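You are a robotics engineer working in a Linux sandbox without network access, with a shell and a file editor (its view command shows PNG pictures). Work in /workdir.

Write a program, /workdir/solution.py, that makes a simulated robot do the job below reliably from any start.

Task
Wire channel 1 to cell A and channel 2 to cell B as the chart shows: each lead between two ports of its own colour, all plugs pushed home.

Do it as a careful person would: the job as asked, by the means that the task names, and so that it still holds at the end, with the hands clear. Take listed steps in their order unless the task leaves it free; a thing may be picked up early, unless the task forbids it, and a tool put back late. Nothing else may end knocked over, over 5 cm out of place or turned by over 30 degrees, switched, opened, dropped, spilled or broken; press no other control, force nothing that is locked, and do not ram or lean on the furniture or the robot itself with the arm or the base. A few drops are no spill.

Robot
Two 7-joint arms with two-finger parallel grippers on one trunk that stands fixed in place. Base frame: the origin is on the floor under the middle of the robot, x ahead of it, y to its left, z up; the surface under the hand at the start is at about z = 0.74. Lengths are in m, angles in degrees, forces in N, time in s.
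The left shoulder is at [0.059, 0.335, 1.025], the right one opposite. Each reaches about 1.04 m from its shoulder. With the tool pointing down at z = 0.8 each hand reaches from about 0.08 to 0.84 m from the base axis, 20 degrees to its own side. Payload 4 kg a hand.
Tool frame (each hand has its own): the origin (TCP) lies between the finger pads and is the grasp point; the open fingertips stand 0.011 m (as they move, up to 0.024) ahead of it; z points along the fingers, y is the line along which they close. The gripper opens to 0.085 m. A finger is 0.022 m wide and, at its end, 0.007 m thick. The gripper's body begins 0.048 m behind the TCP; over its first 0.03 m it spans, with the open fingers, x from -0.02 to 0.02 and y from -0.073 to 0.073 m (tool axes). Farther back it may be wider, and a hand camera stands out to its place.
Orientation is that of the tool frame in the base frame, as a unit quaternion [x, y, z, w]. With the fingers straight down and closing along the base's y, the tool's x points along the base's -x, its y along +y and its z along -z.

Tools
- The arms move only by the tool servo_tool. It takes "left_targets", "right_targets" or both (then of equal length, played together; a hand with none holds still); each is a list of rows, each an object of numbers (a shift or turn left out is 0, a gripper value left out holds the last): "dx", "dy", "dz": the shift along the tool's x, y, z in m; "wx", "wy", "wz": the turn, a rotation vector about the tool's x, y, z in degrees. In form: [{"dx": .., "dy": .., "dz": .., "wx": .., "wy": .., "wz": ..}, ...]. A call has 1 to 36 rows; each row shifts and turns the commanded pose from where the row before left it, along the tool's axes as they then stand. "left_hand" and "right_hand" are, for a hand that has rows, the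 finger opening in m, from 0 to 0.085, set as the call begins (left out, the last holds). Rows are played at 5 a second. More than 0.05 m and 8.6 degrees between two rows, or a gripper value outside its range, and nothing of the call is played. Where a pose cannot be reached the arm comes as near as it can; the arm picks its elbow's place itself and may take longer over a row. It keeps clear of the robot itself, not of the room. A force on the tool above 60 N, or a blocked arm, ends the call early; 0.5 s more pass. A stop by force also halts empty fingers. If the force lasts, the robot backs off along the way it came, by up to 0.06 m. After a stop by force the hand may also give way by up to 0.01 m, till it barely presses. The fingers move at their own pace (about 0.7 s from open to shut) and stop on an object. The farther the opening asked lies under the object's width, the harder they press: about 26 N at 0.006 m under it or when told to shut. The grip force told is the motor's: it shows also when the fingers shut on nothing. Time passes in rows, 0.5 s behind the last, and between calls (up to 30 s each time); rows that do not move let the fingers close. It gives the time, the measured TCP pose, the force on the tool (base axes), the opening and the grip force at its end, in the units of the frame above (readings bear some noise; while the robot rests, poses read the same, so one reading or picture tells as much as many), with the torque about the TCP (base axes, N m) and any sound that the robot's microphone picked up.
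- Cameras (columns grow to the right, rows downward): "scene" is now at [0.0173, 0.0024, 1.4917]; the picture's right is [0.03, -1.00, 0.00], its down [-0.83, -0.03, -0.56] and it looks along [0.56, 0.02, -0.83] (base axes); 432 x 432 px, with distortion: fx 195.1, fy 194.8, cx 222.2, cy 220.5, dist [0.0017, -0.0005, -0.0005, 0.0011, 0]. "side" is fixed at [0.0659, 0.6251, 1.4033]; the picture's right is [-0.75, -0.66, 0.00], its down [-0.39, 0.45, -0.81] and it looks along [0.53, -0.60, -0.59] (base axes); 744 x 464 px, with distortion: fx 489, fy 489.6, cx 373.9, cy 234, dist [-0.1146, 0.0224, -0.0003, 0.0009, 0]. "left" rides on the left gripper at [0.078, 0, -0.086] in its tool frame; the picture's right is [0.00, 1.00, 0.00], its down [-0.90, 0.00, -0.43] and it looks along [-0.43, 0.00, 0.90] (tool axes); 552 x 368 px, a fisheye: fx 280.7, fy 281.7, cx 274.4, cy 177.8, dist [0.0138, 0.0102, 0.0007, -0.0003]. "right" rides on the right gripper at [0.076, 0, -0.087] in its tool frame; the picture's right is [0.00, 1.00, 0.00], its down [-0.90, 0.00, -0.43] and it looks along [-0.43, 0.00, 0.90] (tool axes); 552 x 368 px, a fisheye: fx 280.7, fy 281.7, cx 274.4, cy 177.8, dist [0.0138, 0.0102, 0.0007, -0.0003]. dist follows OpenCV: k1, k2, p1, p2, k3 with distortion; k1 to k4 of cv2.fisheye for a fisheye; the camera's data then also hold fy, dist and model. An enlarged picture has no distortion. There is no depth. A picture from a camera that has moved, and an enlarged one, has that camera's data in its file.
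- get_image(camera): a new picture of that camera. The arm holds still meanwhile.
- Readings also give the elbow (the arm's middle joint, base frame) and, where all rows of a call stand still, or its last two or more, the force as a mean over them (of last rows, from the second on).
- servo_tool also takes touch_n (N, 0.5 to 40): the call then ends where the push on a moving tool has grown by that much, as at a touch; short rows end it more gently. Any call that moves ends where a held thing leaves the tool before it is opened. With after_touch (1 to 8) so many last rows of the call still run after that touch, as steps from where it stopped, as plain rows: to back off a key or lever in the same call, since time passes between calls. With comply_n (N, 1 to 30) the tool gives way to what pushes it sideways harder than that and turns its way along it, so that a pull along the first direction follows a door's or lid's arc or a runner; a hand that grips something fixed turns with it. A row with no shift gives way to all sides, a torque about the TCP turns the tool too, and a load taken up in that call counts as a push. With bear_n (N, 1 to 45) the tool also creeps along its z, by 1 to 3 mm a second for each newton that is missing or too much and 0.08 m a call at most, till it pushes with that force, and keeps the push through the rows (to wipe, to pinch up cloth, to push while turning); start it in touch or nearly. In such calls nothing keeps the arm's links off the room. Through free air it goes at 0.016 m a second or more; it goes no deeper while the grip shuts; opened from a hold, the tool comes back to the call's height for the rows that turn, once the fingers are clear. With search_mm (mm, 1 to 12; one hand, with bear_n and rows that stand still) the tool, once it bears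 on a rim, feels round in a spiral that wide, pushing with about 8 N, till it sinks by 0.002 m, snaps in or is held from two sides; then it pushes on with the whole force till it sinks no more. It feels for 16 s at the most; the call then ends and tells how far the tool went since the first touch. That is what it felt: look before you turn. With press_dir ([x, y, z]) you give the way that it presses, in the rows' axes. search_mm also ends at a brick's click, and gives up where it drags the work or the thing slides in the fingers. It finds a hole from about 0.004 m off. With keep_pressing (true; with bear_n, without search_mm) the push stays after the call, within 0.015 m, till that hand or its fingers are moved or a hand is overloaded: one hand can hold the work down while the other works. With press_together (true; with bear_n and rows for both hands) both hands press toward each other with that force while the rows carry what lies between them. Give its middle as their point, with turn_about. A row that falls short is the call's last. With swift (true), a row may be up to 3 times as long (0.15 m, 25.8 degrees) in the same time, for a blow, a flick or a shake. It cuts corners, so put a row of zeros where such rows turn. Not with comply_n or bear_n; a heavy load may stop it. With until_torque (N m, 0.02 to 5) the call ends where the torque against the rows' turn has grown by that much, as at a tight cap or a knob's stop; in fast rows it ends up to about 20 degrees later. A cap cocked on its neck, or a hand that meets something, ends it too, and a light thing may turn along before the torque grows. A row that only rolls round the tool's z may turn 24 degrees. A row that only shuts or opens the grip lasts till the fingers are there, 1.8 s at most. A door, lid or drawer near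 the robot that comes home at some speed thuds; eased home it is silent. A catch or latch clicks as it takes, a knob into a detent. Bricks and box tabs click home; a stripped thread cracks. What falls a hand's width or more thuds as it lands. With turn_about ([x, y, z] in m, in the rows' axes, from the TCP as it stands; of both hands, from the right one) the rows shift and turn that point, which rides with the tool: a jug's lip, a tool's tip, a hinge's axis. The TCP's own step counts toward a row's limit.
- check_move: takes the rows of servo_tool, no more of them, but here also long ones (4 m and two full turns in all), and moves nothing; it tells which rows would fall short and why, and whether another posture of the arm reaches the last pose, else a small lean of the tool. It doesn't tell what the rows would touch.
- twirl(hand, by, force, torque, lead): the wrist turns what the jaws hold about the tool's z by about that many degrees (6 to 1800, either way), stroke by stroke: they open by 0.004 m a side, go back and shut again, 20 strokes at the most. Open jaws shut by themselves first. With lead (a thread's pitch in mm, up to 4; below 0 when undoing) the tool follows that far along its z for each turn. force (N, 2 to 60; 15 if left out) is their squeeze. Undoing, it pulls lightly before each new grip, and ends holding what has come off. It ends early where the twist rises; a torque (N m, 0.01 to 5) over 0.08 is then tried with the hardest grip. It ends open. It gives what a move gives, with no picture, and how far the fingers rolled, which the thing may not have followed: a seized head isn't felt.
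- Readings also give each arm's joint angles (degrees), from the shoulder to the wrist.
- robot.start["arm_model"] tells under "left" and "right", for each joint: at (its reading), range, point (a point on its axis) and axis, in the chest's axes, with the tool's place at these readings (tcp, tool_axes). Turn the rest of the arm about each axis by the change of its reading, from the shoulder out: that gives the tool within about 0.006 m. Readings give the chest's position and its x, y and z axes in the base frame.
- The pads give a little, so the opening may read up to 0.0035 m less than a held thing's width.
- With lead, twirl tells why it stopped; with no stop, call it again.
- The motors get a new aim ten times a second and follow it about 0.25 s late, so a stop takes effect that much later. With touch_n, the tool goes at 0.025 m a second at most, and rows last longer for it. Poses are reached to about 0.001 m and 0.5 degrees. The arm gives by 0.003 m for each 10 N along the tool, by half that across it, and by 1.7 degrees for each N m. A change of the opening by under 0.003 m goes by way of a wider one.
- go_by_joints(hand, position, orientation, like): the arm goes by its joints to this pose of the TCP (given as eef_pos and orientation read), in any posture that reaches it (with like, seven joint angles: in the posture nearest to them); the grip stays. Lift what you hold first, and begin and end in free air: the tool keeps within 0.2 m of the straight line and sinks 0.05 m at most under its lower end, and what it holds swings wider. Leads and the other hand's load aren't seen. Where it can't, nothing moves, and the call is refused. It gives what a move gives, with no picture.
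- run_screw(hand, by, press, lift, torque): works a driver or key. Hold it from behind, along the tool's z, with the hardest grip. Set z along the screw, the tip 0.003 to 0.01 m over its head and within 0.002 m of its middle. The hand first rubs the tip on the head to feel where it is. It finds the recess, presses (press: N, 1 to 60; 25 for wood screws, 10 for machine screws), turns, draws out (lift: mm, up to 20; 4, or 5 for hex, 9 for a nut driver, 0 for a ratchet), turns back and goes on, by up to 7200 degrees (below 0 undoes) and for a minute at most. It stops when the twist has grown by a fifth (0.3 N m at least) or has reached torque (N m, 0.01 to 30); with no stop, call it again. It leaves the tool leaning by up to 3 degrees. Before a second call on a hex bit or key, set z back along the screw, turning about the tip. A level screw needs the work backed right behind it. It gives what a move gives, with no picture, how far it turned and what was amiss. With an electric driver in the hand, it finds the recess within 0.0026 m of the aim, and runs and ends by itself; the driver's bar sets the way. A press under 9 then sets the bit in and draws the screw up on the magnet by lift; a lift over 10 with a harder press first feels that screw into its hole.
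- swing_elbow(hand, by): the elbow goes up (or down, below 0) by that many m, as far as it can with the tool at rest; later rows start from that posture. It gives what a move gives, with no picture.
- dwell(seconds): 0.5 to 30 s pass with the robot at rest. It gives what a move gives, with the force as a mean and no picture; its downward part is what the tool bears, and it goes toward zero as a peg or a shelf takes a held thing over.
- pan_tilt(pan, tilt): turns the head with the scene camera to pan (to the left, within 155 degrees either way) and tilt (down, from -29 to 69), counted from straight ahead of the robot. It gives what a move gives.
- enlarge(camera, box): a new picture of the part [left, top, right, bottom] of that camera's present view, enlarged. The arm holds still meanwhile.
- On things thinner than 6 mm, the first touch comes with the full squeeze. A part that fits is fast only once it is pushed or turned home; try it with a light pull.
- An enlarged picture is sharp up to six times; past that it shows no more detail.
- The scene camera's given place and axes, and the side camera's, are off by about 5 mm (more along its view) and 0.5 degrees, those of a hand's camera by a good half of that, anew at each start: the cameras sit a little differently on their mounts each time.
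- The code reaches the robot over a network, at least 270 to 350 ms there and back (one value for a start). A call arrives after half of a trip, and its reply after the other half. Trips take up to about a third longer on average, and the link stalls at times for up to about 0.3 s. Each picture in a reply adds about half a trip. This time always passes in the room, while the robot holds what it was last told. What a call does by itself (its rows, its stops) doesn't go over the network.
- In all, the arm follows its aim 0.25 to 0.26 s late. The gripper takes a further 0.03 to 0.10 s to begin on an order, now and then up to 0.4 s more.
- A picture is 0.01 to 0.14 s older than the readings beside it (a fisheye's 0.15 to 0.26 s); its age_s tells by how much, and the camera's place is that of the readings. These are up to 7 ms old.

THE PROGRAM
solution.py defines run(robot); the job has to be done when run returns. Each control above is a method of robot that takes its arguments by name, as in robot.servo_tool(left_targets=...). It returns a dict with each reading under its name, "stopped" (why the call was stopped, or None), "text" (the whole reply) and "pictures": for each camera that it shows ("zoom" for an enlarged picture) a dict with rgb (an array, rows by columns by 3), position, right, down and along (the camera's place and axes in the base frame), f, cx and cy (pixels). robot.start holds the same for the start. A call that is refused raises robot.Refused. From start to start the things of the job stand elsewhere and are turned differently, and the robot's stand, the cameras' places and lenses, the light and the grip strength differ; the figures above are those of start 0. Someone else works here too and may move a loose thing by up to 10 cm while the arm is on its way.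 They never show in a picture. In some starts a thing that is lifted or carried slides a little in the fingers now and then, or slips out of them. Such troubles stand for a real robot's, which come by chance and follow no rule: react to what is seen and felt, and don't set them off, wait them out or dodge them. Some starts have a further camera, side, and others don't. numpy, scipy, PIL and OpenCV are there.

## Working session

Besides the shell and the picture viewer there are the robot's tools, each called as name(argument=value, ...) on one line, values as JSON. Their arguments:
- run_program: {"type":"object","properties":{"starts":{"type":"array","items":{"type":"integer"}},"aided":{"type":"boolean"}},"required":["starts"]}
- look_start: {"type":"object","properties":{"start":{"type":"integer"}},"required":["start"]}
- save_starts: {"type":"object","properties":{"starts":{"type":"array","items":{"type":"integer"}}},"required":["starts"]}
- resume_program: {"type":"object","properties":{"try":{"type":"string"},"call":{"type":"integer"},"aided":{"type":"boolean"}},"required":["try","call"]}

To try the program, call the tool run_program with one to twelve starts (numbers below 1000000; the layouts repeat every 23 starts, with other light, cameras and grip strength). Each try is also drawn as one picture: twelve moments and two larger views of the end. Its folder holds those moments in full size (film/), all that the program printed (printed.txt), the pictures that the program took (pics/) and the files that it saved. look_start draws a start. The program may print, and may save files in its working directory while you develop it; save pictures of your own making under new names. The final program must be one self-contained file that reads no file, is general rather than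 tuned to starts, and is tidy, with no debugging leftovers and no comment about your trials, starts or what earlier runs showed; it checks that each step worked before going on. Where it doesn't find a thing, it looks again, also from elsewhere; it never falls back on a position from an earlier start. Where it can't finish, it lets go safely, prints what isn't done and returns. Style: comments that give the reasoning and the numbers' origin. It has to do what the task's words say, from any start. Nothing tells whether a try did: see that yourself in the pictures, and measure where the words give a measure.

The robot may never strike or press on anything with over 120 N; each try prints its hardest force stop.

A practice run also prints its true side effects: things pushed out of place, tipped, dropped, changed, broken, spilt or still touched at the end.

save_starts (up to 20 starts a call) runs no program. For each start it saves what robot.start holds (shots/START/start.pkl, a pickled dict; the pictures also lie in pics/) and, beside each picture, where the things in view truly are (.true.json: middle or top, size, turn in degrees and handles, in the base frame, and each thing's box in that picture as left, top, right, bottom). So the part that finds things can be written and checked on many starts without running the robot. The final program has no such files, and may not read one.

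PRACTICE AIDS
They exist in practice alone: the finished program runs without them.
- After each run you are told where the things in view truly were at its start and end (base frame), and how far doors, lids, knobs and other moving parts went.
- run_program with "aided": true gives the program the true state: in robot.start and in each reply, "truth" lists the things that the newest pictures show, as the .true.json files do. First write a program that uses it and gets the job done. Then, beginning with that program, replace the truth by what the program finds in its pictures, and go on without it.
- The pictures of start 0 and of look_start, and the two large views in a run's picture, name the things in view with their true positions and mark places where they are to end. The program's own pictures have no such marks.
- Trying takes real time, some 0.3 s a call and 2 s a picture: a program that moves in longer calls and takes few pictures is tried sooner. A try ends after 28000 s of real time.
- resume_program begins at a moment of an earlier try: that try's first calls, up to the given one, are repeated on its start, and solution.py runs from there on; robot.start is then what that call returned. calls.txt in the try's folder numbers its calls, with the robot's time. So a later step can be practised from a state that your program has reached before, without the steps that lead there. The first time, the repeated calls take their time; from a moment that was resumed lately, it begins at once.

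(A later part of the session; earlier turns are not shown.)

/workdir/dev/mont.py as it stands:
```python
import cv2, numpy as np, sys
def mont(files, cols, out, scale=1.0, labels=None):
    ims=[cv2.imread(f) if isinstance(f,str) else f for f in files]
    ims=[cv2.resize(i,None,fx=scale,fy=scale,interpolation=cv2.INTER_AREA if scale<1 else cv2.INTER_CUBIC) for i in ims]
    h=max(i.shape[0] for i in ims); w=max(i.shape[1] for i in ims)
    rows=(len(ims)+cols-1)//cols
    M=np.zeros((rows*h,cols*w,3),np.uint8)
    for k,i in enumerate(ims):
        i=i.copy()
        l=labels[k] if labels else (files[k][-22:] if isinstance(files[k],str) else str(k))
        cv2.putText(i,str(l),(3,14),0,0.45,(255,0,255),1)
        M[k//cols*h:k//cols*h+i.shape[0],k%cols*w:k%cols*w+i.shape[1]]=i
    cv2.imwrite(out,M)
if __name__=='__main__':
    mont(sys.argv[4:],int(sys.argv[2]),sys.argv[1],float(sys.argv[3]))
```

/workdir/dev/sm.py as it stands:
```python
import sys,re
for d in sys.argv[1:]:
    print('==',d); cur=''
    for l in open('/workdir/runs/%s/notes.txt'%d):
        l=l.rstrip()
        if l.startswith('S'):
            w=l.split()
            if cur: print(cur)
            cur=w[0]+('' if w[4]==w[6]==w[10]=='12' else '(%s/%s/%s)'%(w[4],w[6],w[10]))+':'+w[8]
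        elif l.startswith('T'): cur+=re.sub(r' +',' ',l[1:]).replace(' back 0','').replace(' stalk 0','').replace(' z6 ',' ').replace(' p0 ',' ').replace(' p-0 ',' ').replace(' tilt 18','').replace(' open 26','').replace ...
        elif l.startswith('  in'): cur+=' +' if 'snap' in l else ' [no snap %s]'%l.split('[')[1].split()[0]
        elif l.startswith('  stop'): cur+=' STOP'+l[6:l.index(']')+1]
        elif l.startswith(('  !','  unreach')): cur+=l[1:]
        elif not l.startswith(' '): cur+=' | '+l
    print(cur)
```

run_program(starts=[2301,2302,2304,2308,2310,2312,2314,2316,2317,2318,2319,2320])

```text
start 2301: the program ran to its end; ended at 707 s after 349 calls; force stops 0; side effects: none; picture: runs/014_start2301/film.png
truly, at the start (base frame, m): red patch lead middle [0.507, 0.007, 0.743]; red banana plug middle [0.614, -0.027, 0.746], turned -119.0 degrees; red banana plug middle [0.594, -0.064, 0.746], turned -119.0 degrees; green patch lead middle [0.528, 0.298, 0.743]; green banana plug middle [0.639, 0.315, 0.746], turned -92.0 degrees; green banana plug middle [0.637, 0.273, 0.746], turned -92.0 degrees; yellow patch lead middle [0.456, -0.157, 0.743]; yellow banana plug middle [0.56, -0.113, 0.746], turned -78.0 degrees; yellow banana plug middle [0.569, -0.154, 0.746], turned -78.0 degrees; red patch lead middle [0.499, 0.186, 0.743]; red banana plug middle [0.611, 0.19, 0.746], turned -94.0 degrees; red banana plug middle [0.605, 0.151, 0.746], turned -101.0 degrees; green patch lead middle [0.515, -0.277, 0.743]; green banana plug middle [0.627, -0.272, 0.746], turned -98.0 degrees; green banana plug middle [0.621, -0.314, 0.746], turned -98.0 degrees; yellow patch lead middle [0.527, 0.118, 0.743]
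truly, at the end (base frame, m): red patch lead middle [0.57, -0.159, 0.775]; red banana plug middle [0.658, -0.038, 0.785], turned -90.0 degrees; red banana plug middle [0.659, -0.279, 0.785], turned -90.0 degrees; green patch lead middle [0.552, 0.128, 0.767]; green banana plug middle [0.658, 0.185, 0.785], turned -90.0 degrees; green banana plug middle [0.658, 0.07, 0.785], turned -90.0 degrees; yellow patch lead middle [0.554, -0.17, 0.764]; yellow banana plug middle [0.658, -0.122, 0.785], turned -90.0 degrees; yellow banana plug middle [0.658, -0.237, 0.785], turned -90.0 degrees; red patch lead middle [0.553, 0.166, 0.763]; red banana plug middle [0.658, 0.227, 0.785], turned -90.0 degrees; red banana plug middle [0.658, 0.112, 0.785], turned -90.0 degrees; green patch lead middle [0.555, -0.152, 0.766]; green banana plug middle [0.658, -0.08, 0.785], turned -90.0 degrees; green banana plug middle [0.659, -0.195, 0.785], turned -90.0 degrees; yellow patch lead middle [0.57, 0.146, 0.77]
All twelve plugs are home. 14 tasks 0 setbacks

start 2302: the program ran to its end; ended at 698 s after 346 calls; force stops 0; side effects: none; picture: runs/014_start2302/film.png
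truly, at the start (base frame, m): red patch lead middle [0.507, -0.082, 0.743]; red banana plug middle [0.613, -0.037, 0.746], turned -75.0 degrees; red banana plug middle [0.615, -0.073, 0.746], turned -75.0 degrees; green patch lead middle [0.518, 0.185, 0.744]; green banana plug middle [0.596, 0.256, 0.746], turned -66.0 degrees; green banana plug middle [0.632, 0.223, 0.746], turned -60.0 degrees; yellow patch lead middle [0.537, -0.138, 0.744]; yellow banana plug middle [0.647, -0.132, 0.746], turned -97.0 degrees; yellow banana plug middle [0.645, -0.174, 0.746], turned -97.0 degrees; red patch lead middle [0.515, 0.146, 0.743]; red banana plug middle [0.629, 0.158, 0.746], turned -89.0 degrees; red banana plug middle [0.621, 0.134, 0.746], turned -88.0 degrees; green patch lead middle [0.546, -0.27, 0.743]; green banana plug middle [0.659, -0.275, 0.746], turned -103.0 degrees; green banana plug middle [0.649, -0.316, 0.746], turned -103.0 degrees; yellow patch lead middle [0.537, -0.004, 0.743]
truly, at the end (base frame, m): red patch lead middle [0.622, -0.155, 0.768]; red banana plug middle [0.708, -0.038, 0.785], turned -90.0 degrees; red banana plug middle [0.708, -0.279, 0.785], turned -91.0 degrees; green patch lead middle [0.602, 0.127, 0.767]; green banana plug middle [0.708, 0.185, 0.785], turned -90.0 degrees; green banana plug middle [0.708, 0.07, 0.785], turned -90.0 degrees; yellow patch lead middle [0.604, -0.177, 0.763]; yellow banana plug middle [0.708, -0.122, 0.785], turned -90.0 degrees; yellow banana plug middle [0.708, -0.237, 0.785], turned -90.0 degrees; red patch lead middle [0.603, 0.17, 0.763]; red banana plug middle [0.708, 0.227, 0.785], turned -90.0 degrees; red banana plug middle [0.708, 0.112, 0.785], turned -90.0 degrees; green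 patch lead middle [0.602, -0.137, 0.766]; green banana plug middle [0.708, -0.08, 0.785], turned -90.0 degrees; green banana plug middle [0.708, -0.195, 0.785], turned -90.0 degrees; yellow patch lead middle [0.621, 0.149, 0.771]
All twelve plugs are home. 12 tasks 0 setbacks

start 2304: the program ran to its end; ended at 671 s after 336 calls; force stops 0; side effects: none; picture: runs/014_start2304/film.png
truly, at the start (base frame, m): red patch lead middle [0.471, -0.009, 0.743]; red banana plug middle [0.582, 0.003, 0.746], turned -94.0 degrees; red banana plug middle [0.581, -0.035, 0.746], turned -97.0 degrees; green patch lead middle [0.463, 0.316, 0.743]; green banana plug middle [0.575, 0.306, 0.746], turned -106.0 degrees; green banana plug middle [0.564, 0.265, 0.746], turned -106.0 degrees; yellow patch lead middle [0.494, -0.069, 0.743]; yellow banana plug middle [0.609, -0.07, 0.746], turned -95.0 degrees; yellow banana plug middle [0.597, -0.088, 0.746], turned -88.0 degrees; red patch lead middle [0.456, 0.121, 0.743]; red banana plug middle [0.533, 0.203, 0.746], turned -54.0 degrees; red banana plug middle [0.558, 0.169, 0.746], turned -54.0 degrees; green patch lead middle [0.527, -0.142, 0.743]; green banana plug middle [0.633, -0.17, 0.746], turned -115.0 degrees; green banana plug middle [0.62, -0.21, 0.746], turned -117.0 degrees; yellow patch lead middle [0.481, 0.059, 0.743]
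truly, at the end (base frame, m): red patch lead middle [0.57, -0.108, 0.771]; red banana plug middle [0.658, 0.012, 0.785], turned -90.0 degrees; red banana plug middle [0.658, -0.229, 0.785], turned -90.0 degrees; green patch lead middle [0.555, 0.186, 0.767]; green banana plug middle [0.658, 0.235, 0.785], turned -90.0 degrees; green banana plug middle [0.658, 0.12, 0.785], turned -90.0 degrees; yellow patch lead middle [0.553, -0.131, 0.763]; yellow banana plug middle [0.658, -0.072, 0.785], turned -90.0 degrees; yellow banana plug middle [0.658, -0.187, 0.785], turned -90.0 degrees; red patch lead middle [0.554, 0.21, 0.765]; red banana plug middle [0.658, 0.277, 0.785], turned -90.0 degrees; red banana plug middle [0.658, 0.162, 0.785], turned -90.0 degrees; green patch lead middle [0.553, -0.087, 0.765]; green banana plug middle [0.658, -0.03, 0.785], turned -90.0 degrees; green banana plug middle [0.658, -0.145, 0.785], turned -90.0 degrees; yellow patch lead middle [0.574, 0.192, 0.769]
All twelve plugs are home. 13 tasks 0 setbacks

start 2308: the program ran to its end; ended at 683 s after 344 calls; force stops 0; side effects: none; picture: runs/014_start2308/film.png
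truly, at the start (base frame, m): red patch lead middle [0.495, -0.061, 0.743]; red banana plug middle [0.603, -0.03, 0.746], turned -85.0 degrees; red banana plug middle [0.607, -0.071, 0.746], turned -85.0 degrees; green patch lead middle [0.432, 0.151, 0.742]; green banana plug middle [0.54, 0.179, 0.746], turned -87.0 degrees; green banana plug middle [0.544, 0.137, 0.746], turned -86.0 degrees; yellow patch lead middle [0.545, -0.15, 0.743]; yellow banana plug middle [0.655, -0.124, 0.746], turned -87.0 degrees; yellow banana plug middle [0.657, -0.166, 0.746], turned -87.0 degrees; red patch lead middle [0.562, 0.188, 0.743]; red banana plug middle [0.67, 0.219, 0.746], turned -85.0 degrees; red banana plug middle [0.674, 0.177, 0.746], turned -85.0 degrees; green patch lead middle [0.557, -0.311, 0.743]; green banana plug middle [0.647, -0.243, 0.746], turned -64.0 degrees; green banana plug middle [0.666, -0.281, 0.746], turned -64.0 degrees; yellow patch lead middle [0.564, 0.116, 0.743]
truly, at the end (base frame, m): red patch lead middle [0.64, -0.146, 0.801]; red banana plug middle [0.708, -0.038, 0.785], turned -90.0 degrees; red banana plug middle [0.708, -0.279, 0.785], turned -90.0 degrees; green patch lead middle [0.603, 0.132, 0.766]; green banana plug middle [0.708, 0.185, 0.785], turned -90.0 degrees; green banana plug middle [0.708, 0.07, 0.785], turned -90.0 degrees; yellow patch lead middle [0.603, -0.179, 0.763]; yellow banana plug middle [0.708, -0.122, 0.785], turned -90.0 degrees; yellow banana plug middle [0.708, -0.237, 0.785], turned -90.0 degrees; red patch lead middle [0.604, 0.164, 0.762]; red banana plug middle [0.708, 0.227, 0.785], turned -90.0 degrees; red banana plug middle [0.708, 0.112, 0.785], turned -90.0 degrees; green patch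 lead middle [0.603, -0.139, 0.767]; green banana plug middle [0.708, -0.08, 0.785], turned -90.0 degrees; green banana plug middle [0.708, -0.195, 0.785], turned -90.0 degrees; yellow patch lead middle [0.622, 0.146, 0.77]
All twelve plugs are home. 13 tasks 1 setbacks

start 2310: the program ran to its end; ended at 695 s after 330 calls; force stops 0; side effects: none; picture: runs/014_start2310/film.png
truly, at the start (base frame, m): red patch lead middle [0.484, 0.029, 0.743]; red banana plug middle [0.582, 0.084, 0.746], turned -71.0 degrees; red banana plug middle [0.596, 0.045, 0.746], turned -71.0 degrees; green patch lead middle [0.515, 0.379, 0.743]; green banana plug middle [0.625, 0.401, 0.746], turned -90.0 degrees; green banana plug middle [0.626, 0.359, 0.746], turned -90.0 degrees; yellow patch lead middle [0.482, -0.062, 0.743]; yellow banana plug middle [0.59, -0.033, 0.746], turned -86.0 degrees; yellow banana plug middle [0.593, -0.074, 0.746], turned -86.0 degrees; red patch lead middle [0.458, 0.239, 0.744]; red banana plug middle [0.565, 0.273, 0.746], turned -82.0 degrees; red banana plug middle [0.57, 0.231, 0.746], turned -84.0 degrees; green patch lead middle [0.431, -0.148, 0.743]; green banana plug middle [0.539, -0.115, 0.746], turned -84.0 degrees; green banana plug middle [0.543, -0.157, 0.746], turned -84.0 degrees; yellow patch lead middle [0.519, 0.202, 0.743]
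truly, at the end (base frame, m): red patch lead middle [0.57, -0.059, 0.773]; red banana plug middle [0.658, 0.062, 0.785], turned -90.0 degrees; red banana plug middle [0.658, -0.179, 0.785], turned -90.0 degrees; green patch lead middle [0.552, 0.23, 0.765]; green banana plug middle [0.658, 0.285, 0.785], turned -90.0 degrees; green banana plug middle [0.658, 0.17, 0.785], turned -90.0 degrees; yellow patch lead middle [0.554, -0.07, 0.764]; yellow banana plug middle [0.658, -0.022, 0.785], turned -90.0 degrees; yellow banana plug middle [0.658, -0.137, 0.785], turned -91.0 degrees; red patch lead middle [0.553, 0.273, 0.761]; red banana plug middle [0.658, 0.327, 0.785], turned -90.0 degrees; red banana plug middle [0.658, 0.212, 0.785], turned -90.0 degrees; green patch lead middle [0.556, -0.054, 0.765]; green banana plug middle [0.658, 0.02, 0.785], turned -90.0 degrees; green banana plug middle [0.658, -0.095, 0.785], turned -90.0 degrees; yellow patch lead middle [0.571, 0.248, 0.771]
All twelve plugs are home. 13 tasks 0 setbacks

start 2312: the program ran to its end; ended at 919 s after 461 calls; force stops 0; side effects: none; picture: runs/014_start2312/film.png
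truly, at the start (base frame, m): red patch lead middle [0.49, -0.082, 0.744]; red banana plug middle [0.589, -0.027, 0.746], turned -70.0 degrees; red banana plug middle [0.6, -0.065, 0.746], turned -72.0 degrees; green patch lead middle [0.462, 0.261, 0.743]; green banana plug middle [0.575, 0.263, 0.746], turned -100.0 degrees; green banana plug middle [0.568, 0.222, 0.746], turned -100.0 degrees; yellow patch lead middle [0.52, -0.136, 0.744]; yellow banana plug middle [0.629, -0.126, 0.746], turned -95.0 degrees; yellow banana plug middle [0.632, -0.161, 0.746], turned -96.0 degrees; red patch lead middle [0.447, 0.148, 0.743]; red banana plug middle [0.56, 0.146, 0.746], turned -101.0 degrees; red banana plug middle [0.551, 0.105, 0.746], turned -101.0 degrees; green patch lead middle [0.479, -0.221, 0.743]; green banana plug middle [0.588, -0.248, 0.746], turned -115.0 degrees; green banana plug middle [0.571, -0.286, 0.746], turned -115.0 degrees; yellow patch lead middle [0.531, 0.087, 0.742]
truly, at the end (base frame, m): red patch lead middle [0.572, -0.156, 0.767]; red banana plug middle [0.658, -0.038, 0.785], turned -90.0 degrees; red banana plug middle [0.658, -0.279, 0.785], turned -90.0 degrees; green patch lead middle [0.553, 0.127, 0.763]; green banana plug middle [0.658, 0.185, 0.785], turned -90.0 degrees; green banana plug middle [0.658, 0.07, 0.785], turned -90.0 degrees; yellow patch lead middle [0.554, -0.176, 0.763]; yellow banana plug middle [0.659, -0.122, 0.785], turned -90.0 degrees; yellow banana plug middle [0.659, -0.237, 0.785], turned -90.0 degrees; red patch lead middle [0.552, 0.17, 0.766]; red banana plug middle [0.658, 0.227, 0.785], turned -90.0 degrees; red banana plug middle [0.658, 0.112, 0.785], turned -90.0 degrees; green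 patch lead middle [0.552, -0.137, 0.766]; green banana plug middle [0.658, -0.08, 0.785], turned -90.0 degrees; green banana plug middle [0.658, -0.195, 0.785], turned -90.0 degrees; yellow patch lead middle [0.585, 0.14, 0.769]
All twelve plugs are home. 18 tasks 1 setbacks

start 2314: the program ran to its end; ended at 1134 s after 553 calls; force stops 0; side effects: none; picture: runs/014_start2314/film.png
truly, at the start (base frame, m): red patch lead middle [0.445, -0.193, 0.743]; red banana plug middle [0.538, -0.129, 0.746], turned -66.0 degrees; red banana plug middle [0.555, -0.167, 0.746], turned -66.0 degrees; green patch lead middle [0.434, 0.192, 0.743]; green banana plug middle [0.546, 0.176, 0.746], turned -109.0 degrees; green banana plug middle [0.532, 0.136, 0.746], turned -109.0 degrees; yellow patch lead middle [0.395, -0.269, 0.743]; yellow banana plug middle [0.494, -0.216, 0.746], turned -73.0 degrees; yellow banana plug middle [0.507, -0.256, 0.746], turned -73.0 degrees; red patch lead middle [0.458, 0.115, 0.743]; red banana plug middle [0.564, 0.077, 0.746], turned -121.0 degrees; red banana plug middle [0.543, 0.041, 0.746], turned -121.0 degrees; green patch lead middle [0.465, -0.323, 0.743]; green banana plug middle [0.578, -0.313, 0.746], turned -96.0 degrees; green banana plug middle [0.573, -0.355, 0.746], turned -96.0 degrees; yellow patch lead middle [0.473, -0.103, 0.743]
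truly, at the end (base frame, m): red patch lead middle [0.524, -0.264, 0.766]; red banana plug middle [0.608, -0.138, 0.785], turned -90.0 degrees; red banana plug middle [0.608, -0.379, 0.785], turned -90.0 degrees; green patch lead middle [0.506, 0.021, 0.763]; green banana plug middle [0.608, 0.085, 0.785], turned -90.0 degrees; green banana plug middle [0.608, -0.03, 0.785], turned -90.0 degrees; yellow patch lead middle [0.505, -0.283, 0.764]; yellow banana plug middle [0.609, -0.222, 0.785], turned -90.0 degrees; yellow banana plug middle [0.609, -0.337, 0.785], turned -90.0 degrees; red patch lead middle [0.504, 0.072, 0.76]; red banana plug middle [0.608, 0.127, 0.785], turned -90.0 degrees; red banana plug middle [0.608, 0.012, 0.785], turned -90.0 degrees; green patch lead middle [0.518, -0.273, 0.769]; green banana plug middle [0.608, -0.18, 0.785], turned -89.0 degrees; green banana plug middle [0.608, -0.295, 0.785], turned -90.0 degrees; yellow patch lead middle [0.522, 0.046, 0.769]
All twelve plugs are home. 20 tasks 3 setbacks

start 2316: the program ran to its end; ended at 711 s after 344 calls; force stops 0; side effects: none; picture: runs/014_start2316/film.png
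truly, at the start (base frame, m): red patch lead middle [0.504, -0.13, 0.743]; red banana plug middle [0.6, -0.071, 0.746], turned -69.0 degrees; red banana plug middle [0.615, -0.11, 0.746], turned -69.0 degrees; green patch lead middle [0.544, 0.185, 0.743]; green banana plug middle [0.653, 0.215, 0.746], turned -85.0 degrees; green banana plug middle [0.656, 0.174, 0.746], turned -85.0 degrees; yellow patch lead middle [0.547, -0.21, 0.743]; yellow banana plug middle [0.657, -0.189, 0.746], turned -90.0 degrees; yellow banana plug middle [0.657, -0.231, 0.746], turned -90.0 degrees; red patch lead middle [0.573, 0.059, 0.744]; red banana plug middle [0.661, 0.125, 0.746], turned -68.0 degrees; red banana plug middle [0.683, 0.089, 0.746], turned -66.0 degrees; green patch lead middle [0.505, -0.362, 0.743]; green banana plug middle [0.592, -0.292, 0.746], turned -62.0 degrees; green banana plug middle [0.612, -0.329, 0.746], turned -62.0 degrees; yellow patch lead middle [0.577, 0.024, 0.743]
truly, at the end (base frame, m): red patch lead middle [0.621, -0.209, 0.77]; red banana plug middle [0.708, -0.088, 0.785], turned -90.0 degrees; red banana plug middle [0.708, -0.329, 0.785], turned -90.0 degrees; green patch lead middle [0.605, 0.088, 0.768]; green banana plug middle [0.708, 0.135, 0.785], turned -90.0 degrees; green banana plug middle [0.708, 0.02, 0.785], turned -90.0 degrees; yellow patch lead middle [0.606, -0.216, 0.763]; yellow banana plug middle [0.708, -0.172, 0.785], turned -90.0 degrees; yellow banana plug middle [0.709, -0.287, 0.785], turned -90.0 degrees; red patch lead middle [0.604, 0.113, 0.763]; red banana plug middle [0.708, 0.177, 0.785], turned -90.0 degrees; red banana plug middle [0.708, 0.062, 0.785], turned -90.0 degrees; green patch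 lead middle [0.605, -0.2, 0.768]; green banana plug middle [0.708, -0.13, 0.785], turned -90.0 degrees; green banana plug middle [0.708, -0.245, 0.785], turned -90.0 degrees; yellow patch lead middle [0.624, 0.092, 0.771]
All twelve plugs are home. 13 tasks 1 setbacks

start 2317: the program ran to its end; ended at 760 s after 389 calls; force stops 0; side effects: none; picture: runs/014_start2317/film.png
truly, at the start (base frame, m): red patch lead middle [0.526, -0.12, 0.743]; red banana plug middle [0.636, -0.141, 0.746], turned -112.0 degrees; red banana plug middle [0.62, -0.18, 0.746], turned -112.0 degrees; green patch lead middle [0.52, 0.112, 0.743]; green banana plug middle [0.631, 0.142, 0.746], turned -81.0 degrees; green banana plug middle [0.629, 0.103, 0.746], turned -82.0 degrees; yellow patch lead middle [0.48, -0.25, 0.743]; yellow banana plug middle [0.589, -0.223, 0.746], turned -87.0 degrees; yellow banana plug middle [0.592, -0.265, 0.746], turned -87.0 degrees; red patch lead middle [0.508, 0.056, 0.743]; red banana plug middle [0.614, 0.045, 0.746], turned -111.0 degrees; red banana plug middle [0.613, 0.005, 0.746], turned -106.0 degrees; green patch lead middle [0.511, -0.41, 0.743]; green banana plug middle [0.606, -0.349, 0.746], turned -68.0 degrees; green banana plug middle [0.621, -0.389, 0.746], turned -68.0 degrees; yellow patch lead middle [0.479, -0.038, 0.743]
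truly, at the end (base frame, m): red patch lead middle [0.571, -0.257, 0.77]; red banana plug middle [0.658, -0.138, 0.785], turned -90.0 degrees; red banana plug middle [0.659, -0.379, 0.785], turned -90.0 degrees; green patch lead middle [0.553, 0.033, 0.765]; green banana plug middle [0.658, 0.085, 0.785], turned -90.0 degrees; green banana plug middle [0.658, -0.03, 0.785], turned -90.0 degrees; yellow patch lead middle [0.555, -0.283, 0.76]; yellow banana plug middle [0.658, -0.222, 0.785], turned -89.0 degrees; yellow banana plug middle [0.658, -0.337, 0.785], turned -90.0 degrees; red patch lead middle [0.554, 0.053, 0.771]; red banana plug middle [0.658, 0.127, 0.785], turned -90.0 degrees; red banana plug middle [0.658, 0.012, 0.785], turned -90.0 degrees; green patch lead middle [0.556, -0.228, 0.764]; green banana plug middle [0.658, -0.18, 0.785], turned -90.0 degrees; green banana plug middle [0.659, -0.295, 0.785], turned -90.0 degrees; yellow patch lead middle [0.571, 0.052, 0.773]
All twelve plugs are home. 15 tasks 1 setbacks

start 2318: the program ran to its end; ended at 970 s after 495 calls; force stops 0; side effects: none; picture: runs/014_start2318/film.png
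truly, at the start (base frame, m): red patch lead middle [0.574, -0.002, 0.743]; red banana plug middle [0.658, 0.074, 0.746], turned -57.0 degrees; red banana plug middle [0.679, 0.038, 0.746], turned -60.0 degrees; green patch lead middle [0.525, 0.274, 0.743]; green banana plug middle [0.612, 0.345, 0.746], turned -62.0 degrees; green banana plug middle [0.633, 0.308, 0.746], turned -62.0 degrees; yellow patch lead middle [0.53, -0.082, 0.746]; yellow banana plug middle [0.618, -0.01, 0.748], turned -64.0 degrees; yellow banana plug middle [0.643, -0.062, 0.746], turned -68.0 degrees; red patch lead middle [0.49, 0.228, 0.743]; red banana plug middle [0.598, 0.26, 0.746], turned -82.0 degrees; red banana plug middle [0.603, 0.219, 0.746], turned -83.0 degrees; green patch lead middle [0.586, -0.099, 0.743]; green banana plug middle [0.691, -0.139, 0.746], turned -122.0 degrees; green banana plug middle [0.669, -0.175, 0.746], turned -122.0 degrees; yellow patch lead middle [0.579, 0.185, 0.743]
truly, at the end (base frame, m): red patch lead middle [0.621, -0.06, 0.77]; red banana plug middle [0.708, 0.062, 0.785], turned -90.0 degrees; red banana plug middle [0.708, -0.179, 0.785], turned -90.0 degrees; green patch lead middle [0.603, 0.235, 0.764]; green banana plug middle [0.708, 0.285, 0.785], turned -90.0 degrees; green banana plug middle [0.708, 0.17, 0.785], turned -90.0 degrees; yellow patch lead middle [0.609, -0.074, 0.765]; yellow banana plug middle [0.708, -0.022, 0.785], turned -90.0 degrees; yellow banana plug middle [0.708, -0.137, 0.785], turned -90.0 degrees; red patch lead middle [0.605, 0.256, 0.764]; red banana plug middle [0.708, 0.327, 0.785], turned -90.0 degrees; red banana plug middle [0.708, 0.212, 0.785], turned -90.0 degrees; green patch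 lead middle [0.603, -0.043, 0.765]; green banana plug middle [0.708, 0.02, 0.785], turned -90.0 degrees; green banana plug middle [0.708, -0.095, 0.785], turned -90.0 degrees; yellow patch lead middle [0.623, 0.252, 0.768]
All twelve plugs are home. 20 tasks 2 setbacks

start 2319: the program ran to its end; ended at 737 s after 363 calls; force stops 0; side effects: none; picture: runs/014_start2319/film.png
truly, at the start (base frame, m): red patch lead middle [0.438, 0.082, 0.743]; red banana plug middle [0.559, 0.059, 0.746], turned -107.0 degrees; red banana plug middle [0.516, 0.017, 0.746], turned -109.0 degrees; green patch lead middle [0.457, 0.344, 0.743]; green banana plug middle [0.563, 0.384, 0.746], turned -80.0 degrees; green banana plug middle [0.57, 0.343, 0.746], turned -80.0 degrees; yellow patch lead middle [0.525, -0.03, 0.743]; yellow banana plug middle [0.636, -0.013, 0.746], turned -92.0 degrees; yellow banana plug middle [0.635, -0.055, 0.746], turned -92.0 degrees; red patch lead middle [0.452, 0.179, 0.744]; red banana plug middle [0.542, 0.251, 0.746], turned -60.0 degrees; red banana plug middle [0.556, 0.212, 0.746], turned -62.0 degrees; green patch lead middle [0.483, -0.217, 0.743]; green banana plug middle [0.575, -0.151, 0.746], turned -65.0 degrees; green banana plug middle [0.592, -0.189, 0.746], turned -65.0 degrees; yellow patch lead middle [0.441, 0.117, 0.744]
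truly, at the end (base frame, m): red patch lead middle [0.607, -0.022, 0.784]; red banana plug middle [0.658, 0.062, 0.785], turned -90.0 degrees; red banana plug middle [0.658, -0.178, 0.785], turned -92.0 degrees; green patch lead middle [0.582, 0.181, 0.777]; green banana plug middle [0.658, 0.285, 0.785], turned -89.0 degrees; green banana plug middle [0.658, 0.169, 0.785], turned -87.0 degrees; yellow patch lead middle [0.554, -0.068, 0.764]; yellow banana plug middle [0.658, -0.022, 0.785], turned -90.0 degrees; yellow banana plug middle [0.658, -0.137, 0.785], turned -90.0 degrees; red patch lead middle [0.553, 0.265, 0.766]; red banana plug middle [0.658, 0.327, 0.785], turned -90.0 degrees; red banana plug middle [0.658, 0.212, 0.785], turned -90.0 degrees; green patch lead middle [0.553, -0.045, 0.764]; green banana plug middle [0.658, 0.02, 0.785], turned -90.0 degrees; green banana plug middle [0.658, -0.095, 0.785], turned -90.0 degrees; yellow patch lead middle [0.58, 0.237, 0.771]
All twelve plugs are home. 14 tasks 0 setbacks

start 2320: the program ran to its end; ended at 1102 s after 528 calls; force stops 0; side effects: none; picture: runs/014_start2320/film.png
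truly, at the start (base frame, m): red patch lead middle [0.391, -0.03, 0.744]; red banana plug middle [0.502, -0.043, 0.75], turned -111.0 degrees; red banana plug middle [0.493, -0.075, 0.746], turned -101.0 degrees; green patch lead middle [0.481, 0.286, 0.743]; green banana plug middle [0.591, 0.263, 0.746], turned -113.0 degrees; green banana plug middle [0.575, 0.224, 0.746], turned -113.0 degrees; yellow patch lead middle [0.472, -0.061, 0.743]; yellow banana plug middle [0.583, -0.055, 0.746], turned -93.0 degrees; yellow banana plug middle [0.58, -0.097, 0.746], turned -99.0 degrees; red patch lead middle [0.402, 0.161, 0.743]; red banana plug middle [0.513, 0.14, 0.746], turned -111.0 degrees; red banana plug middle [0.497, 0.101, 0.746], turned -111.0 degrees; green patch lead middle [0.435, -0.212, 0.743]; green banana plug middle [0.547, -0.227, 0.746], turned -108.0 degrees; green banana plug middle [0.533, -0.267, 0.746], turned -108.0 degrees; yellow patch lead middle [0.477, 0.013, 0.744]
truly, at the end (base frame, m): red patch lead middle [0.557, -0.124, 0.783]; red banana plug middle [0.608, -0.038, 0.785], turned -91.0 degrees; red banana plug middle [0.608, -0.279, 0.785], turned -91.0 degrees; green patch lead middle [0.503, 0.128, 0.764]; green banana plug middle [0.608, 0.185, 0.785], turned -90.0 degrees; green banana plug middle [0.608, 0.07, 0.785], turned -90.0 degrees; yellow patch lead middle [0.502, -0.18, 0.767]; yellow banana plug middle [0.608, -0.122, 0.785], turned -90.0 degrees; yellow banana plug middle [0.608, -0.237, 0.785], turned -90.0 degrees; red patch lead middle [0.51, 0.169, 0.761]; red banana plug middle [0.608, 0.227, 0.785], turned -90.0 degrees; red banana plug middle [0.608, 0.112, 0.785], turned -90.0 degrees; green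 patch lead middle [0.505, -0.144, 0.762]; green banana plug middle [0.608, -0.08, 0.785], turned -90.0 degrees; green banana plug middle [0.608, -0.195, 0.785], turned -90.0 degrees; yellow patch lead middle [0.563, 0.113, 0.788]
All twelve plugs are home. 22 tasks 3 setbacks
```

View /workdir/runs/014_start2319/film.png

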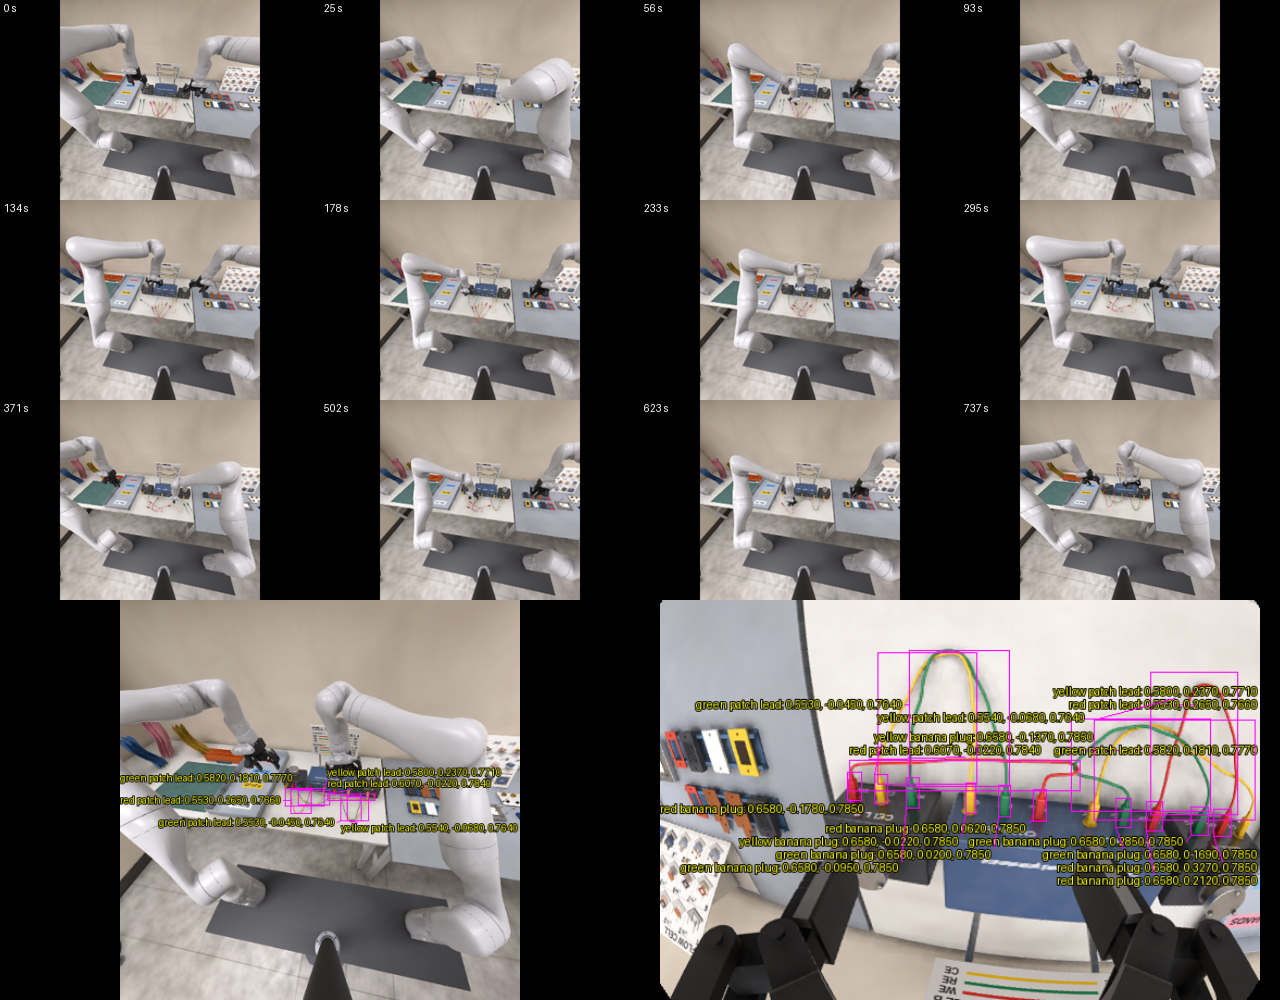

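```bash
cd /workdir/dev && python3 sm.py 014_start2319 014_start2320 014_start2314; grep -h '!' ../runs/014_*/notes.txt | sort | uniq -c
```

```text
== 014_start2319
S0:0 red shift left 117 116 yaw 28 to 195 76 yaw -0 c-15/0
S1:0 green ch1 left 104 247 yaw 11 c1/0 +
S2:1 green cell A left 104 282 yaw 64 c0/0 +
S3:2 yellow ch1 left 125 13 yaw 2 c2/0 +
S4:3 yellow cell A left 103 100 yaw 21 c4/4 entry [-3. 28.] +
S5:4 yellow cell B right 39 -150 yaw -2 c1/0 +
S6:5 yellow ch2 right 37 -112 yaw 25 c0/0 +
S7:6 green ch2 right 98 -248 yaw 24 c1/0 back 15 +
S8:7 green cell B right 73 -277 yaw -41 c0/0 +
S9:8 red ch2 left 50 83 z7 yaw -23 p3 c4/3 tilt 15 entry [-4. 20.] +
S10:9 red cell B right 138 -83 yaw -68 c0/0 back 17 +
S11:10 red shift left 94 134 yaw 53 to 75 124 yaw -0 c15/6 tilt 0 open 18 entry [-85. 0.] stalk 60
S12:10 red ch1 left 78 120 z7 yaw 5 p6 c1/0 tilt 12 +
S13:11 red cell A left 154 250 yaw 72 c0/0 +
S14:12 | gaps [0.4, 0.6, 0.4, 0.2, 0.1, 0.7, 0.0, 0.1, 0.2, -0.3, 0.6, -0.4] | All twelve plugs are home.
== 014_start2320
S0:0 yellow shift right 42 -50 yaw -3 to 135 10 yaw -25 c-18/0
S1:0 red ch1 left 126 107 yaw -21 c1/0 +
S2:1 red cell A left 38 166 yaw 10 c0/0 +
S3:2 yellow shift left 40 63 yaw 13 to 135 53 yaw -0 c-10/0
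S4:2 yellow shift left 106 71 yaw 18 to 165 51 yaw -0 c-6/0
S5:2 yellow shift left 112 96 z8 yaw 37 p2 to 75 156 yaw 25 c-6/0 tilt 16
S6:2 green ch1 left 49 231 yaw -20 c5/3 entry [-3. 28.] ! the fingers met something on the way in. STOP [-2.7 -2.1  0.1]
S7:2 green ch1 left 48 231 yaw -21 c2/1 tilt 28 back 33 +
S8:3 green cell A left 39 259 yaw 29 c8/8 tilt 28 open 17 entry [-13. -0.] ! the fingers met something on the way down.
S9:3 green cell A left 43 256 yaw 35 c9/9 tilt 28 open 17 entry [-13. 0.] +
S10:4 red shift right 135 -68 z7 yaw -6 to 135 -48 yaw -0 c-3/2
S11:4 green ch2 right 77 -220 yaw -18 c1/0 +
S12:5 green cell B right 86 -255 yaw -54 c0/0 +
S13:6 red ch2 right 146 21 yaw 8 c14/6 tilt 28 open 17 entry [-8. 0.] back 23 +
S14:7 red shift right 60 -106 z7 yaw -27 to 105 -126 yaw -0 c19/8 tilt 0 open 18 entry [-105. -0.] stalk 80
S15:7 red cell B right 195 -111 yaw -38 c2/2 tilt 28 entry [-13. -0.] back 21 +
S16:8 yellow shift right 51 -8 z9 yaw 21 p-5 to 135 2 yaw -0 c15/1 tilt 23 open 20
S17:8 yellow ch1 left 156 -21 z8 yaw 110 p20 c13/5 tilt 8 entry [-13. -0.] back 30 ! the fingers did not close on the plug alone.
S18(12/11/12):8
S19:8 yellow ch1 left 134 11 z8 yaw 38 p5 c11/3 tilt 13 entry [0. 0.] +
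S20:9 yellow cell A left 96 79 z34 yaw 100 p6 c2/2 tilt 22 open 20 entry [-8. 0.] +
S21:10 yellow cell B right 78 -93 yaw 23 c6/5 open 17 entry [-3. 37.] back 30 +
S22:11 yellow ch2 right 152 -31 yaw 71 c2/2 +
S23:12 | gaps [0.1, 0.7, 0.0, 0.6, 1.0, 1.8, 0.7, 0.5, 0.9, -0.0, 1.3, 0.0] | All twelve plugs are home.
== 014_start2314
S0:0 red cell A left 58 184 yaw -30 c1/0 +
S1:1 red ch1 left 73 142 yaw -36 c0/0 +
S2:2 green ch1 left 91 243 yaw -18 c3/2 entry [-8. 0.] back 24 STOP [ 0.   0.  -0.3] ! the plug slipped out on the way.
S3:2 green ch1 left 100 240 yaw -19 c5/3 tilt 28 entry [-8. -0.] back 25 +
S4:3 green cell A left 80 276 yaw 39 c0/0 +
S5:4 yellow ch1 left 43 35 yaw 29 c3/0 +
S6:5 yellow cell A left 39 84 yaw 11 c10/10 open 17 entry [-13. 20.] back 26 +
S7:6 yellow ch2 right 130 -112 yaw 18 c4/3 tilt 28 +
S8:7 yellow cell B right 50 -176 yaw -17 c1/1 tilt 28 [no snap 3.9] [no snap 0.] ! the pin did not find its hole.
S9:7 yellow cell B right 70 -232 yaw -20 c7/7 tilt 28 open 17 entry [ -8. -20.] [no snap 4.] [no snap 0.4] ! the pin did not find its hole.
S10:7 yellow cell B right 73 -229 yaw -26 c6/6 tilt 28 open 17 entry [-3. 28.] +
S11:8 red cell B right 69 -64 yaw 23 c2/0 +
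S12:9 red ch2 right 90 -47 yaw 54 c0/0 +
S13:10 green ch2 right 46 -206 yaw -6 c4/3 entry [-3. 12.] +
S14:11 green shift right 26 -253 z7 yaw -28 to 75 -283 yaw 0 c19/7 tilt 8 open 18 entry [-55. 28.] stalk 30 STOP [ 2.1  1.3 -0.1] STOP [ 3.9  1.6 -0.4]
S15(12/11/12):11
S16(12/11/12):11 green shift right -8 -315 z5 yaw -43 to 75 -305 yaw 0 c62/49 tilt 8 open 11 entry [-85. 0.] stalk 60 STOP [1.1 1.9 1. ]
S17(12/11/12):11
S18(12/11/12):11 green shift right 5 -323 z5 yaw -45 to 75 -323 yaw 0 c25/14 tilt 0 open 11 entry [-95. -0.] stalk 70 STOP [1.6 1.7 0.9]
S19:11 green shift right -3 -314 yaw -35 to 75 -314 yaw 0 c25/14 tilt 8 open 18 entry [-80. -37.] stalk 55 STOP [ 2.1  3.3 -0.1]
S20:11 green cell B right 73 -314 yaw -16 c0/0 +
S21:12 yellow cell B PUSH right 16 -231 z46 yaw 0 c0/0 [no snap 17.4]
S22:12 | gaps [-0.3, 0.1, -0.2, -0.2, 0.7, 1.4, 0.2, 0.4, 0.6, 0.0, 0.9, 0.1] | All twelve plugs are home.
      1   ! another cable runs between the fingers.
      1   ! the fingers did not close on the cable.
      1   ! the fingers did not close on the plug alone.
      2   ! the fingers met something on the way down.
      3   ! the fingers met something on the way in.
      2   ! the pin did not find its hole.
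      2   ! the plug slipped out on the way.
```

```bash
cd /workdir/dev && python3 mont.py m.png 3 0.8 $(for k in 00 01 02 03 05 09 10 11 14; do echo ../runs/014_start2319/scene$k.png; done); python3 mont.py m2.png 3 0.8 $(for k in 00 01 06 10 13 14 15 16 17 19 20 23; do echo ../runs/014_start2320/scene$k.png; done); grep -A9 -E '^S(8|9|10) ' ../runs/014_start2314/notes.txt | cut -c1-170
```

```text
S8 call 220 plugs 12 sure 12 seated 7 paired 12
T yellow cell B  right from 50 -176 z6 yaw -17 p-0  cost 1/1 tilt 28 open 26 entry [-3.  0.] back 0 stalk 0
  grip [-0.5  0.2  0. ] 0.012
  ref [ 0.8 -0.2 -0. ] 0.07
  held [ 1.2 -0.9  2.5] pitch -13.2 1.3 0.12
  in [3.9 0.6 0.1] [0.0001, 0.0001, 0.0004] None [-7.1  0.1  0.2] 489.8
  held [-0.1 -0.3 -0.2] pitch 1.1 1.3 0.33
  in [0.  0.7 5.6] [0.0002, -0.0002, 0.0065] None [-8.6  2.6  0.2] 515.4
  ! the pin did not find its hole.
S9 call 256 plugs 12 sure 12 seated 7 paired 12
T yellow cell B  right from 70 -232 z6 yaw -20 p-0  cost 7/7 tilt 28 open 17 entry [ -8. -20.] back 0 stalk 0
  grip [-1.3  0.7 -0.9] 0.0123
  ref [ 0.2 -0.8 -0. ] 0.07
  held [1.1 0.  2.4] pitch -12.9 2.3 0.16
  in [ 4.  -0.2 -0.8] [0.0005, -0.0002, 0.0] None [-8.6 -0.5 -1.6] 592.3
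  held [-0.1  0.2 -0.2] pitch -1.6 2.3 0.4
  in [ 0.4  6.1 -3.5] [0.0011, 0.0063, -0.0022] None [-7.3 -1.2 -2.2] 617.7
  ! the pin did not find its hole.
S10 call 294 plugs 12 sure 12 seated 7 paired 12
T yellow cell B  right from 73 -229 z6 yaw -26 p-0  cost 6/6 tilt 28 open 17 entry [-3. 28.] back 0 stalk 0
  grip [-0.7 -0.   0.5] 0.012
  ref [ 0.7 -0.2  0. ] 0.05
  held [0.3 0.2 0.6] pitch -2.5 2.8 0.18
  in [18.9  0.4  0. ] [0.0158, -0.0003, 0.0014] snap [-0.8 -0.2 -1. ] 678.6
S11 call 321 plugs 12 sure 12 seated 8 paired 12
T red cell B  right from 69 -64 z6 yaw 23 p-0  cost 2/0 tilt 18 open 26 entry [-3. -0.] back 0 stalk 0
  grip [-1.   0.5 -0.5] 0.0122
  ref [-0.6  0.1  0. ] 0.08
```

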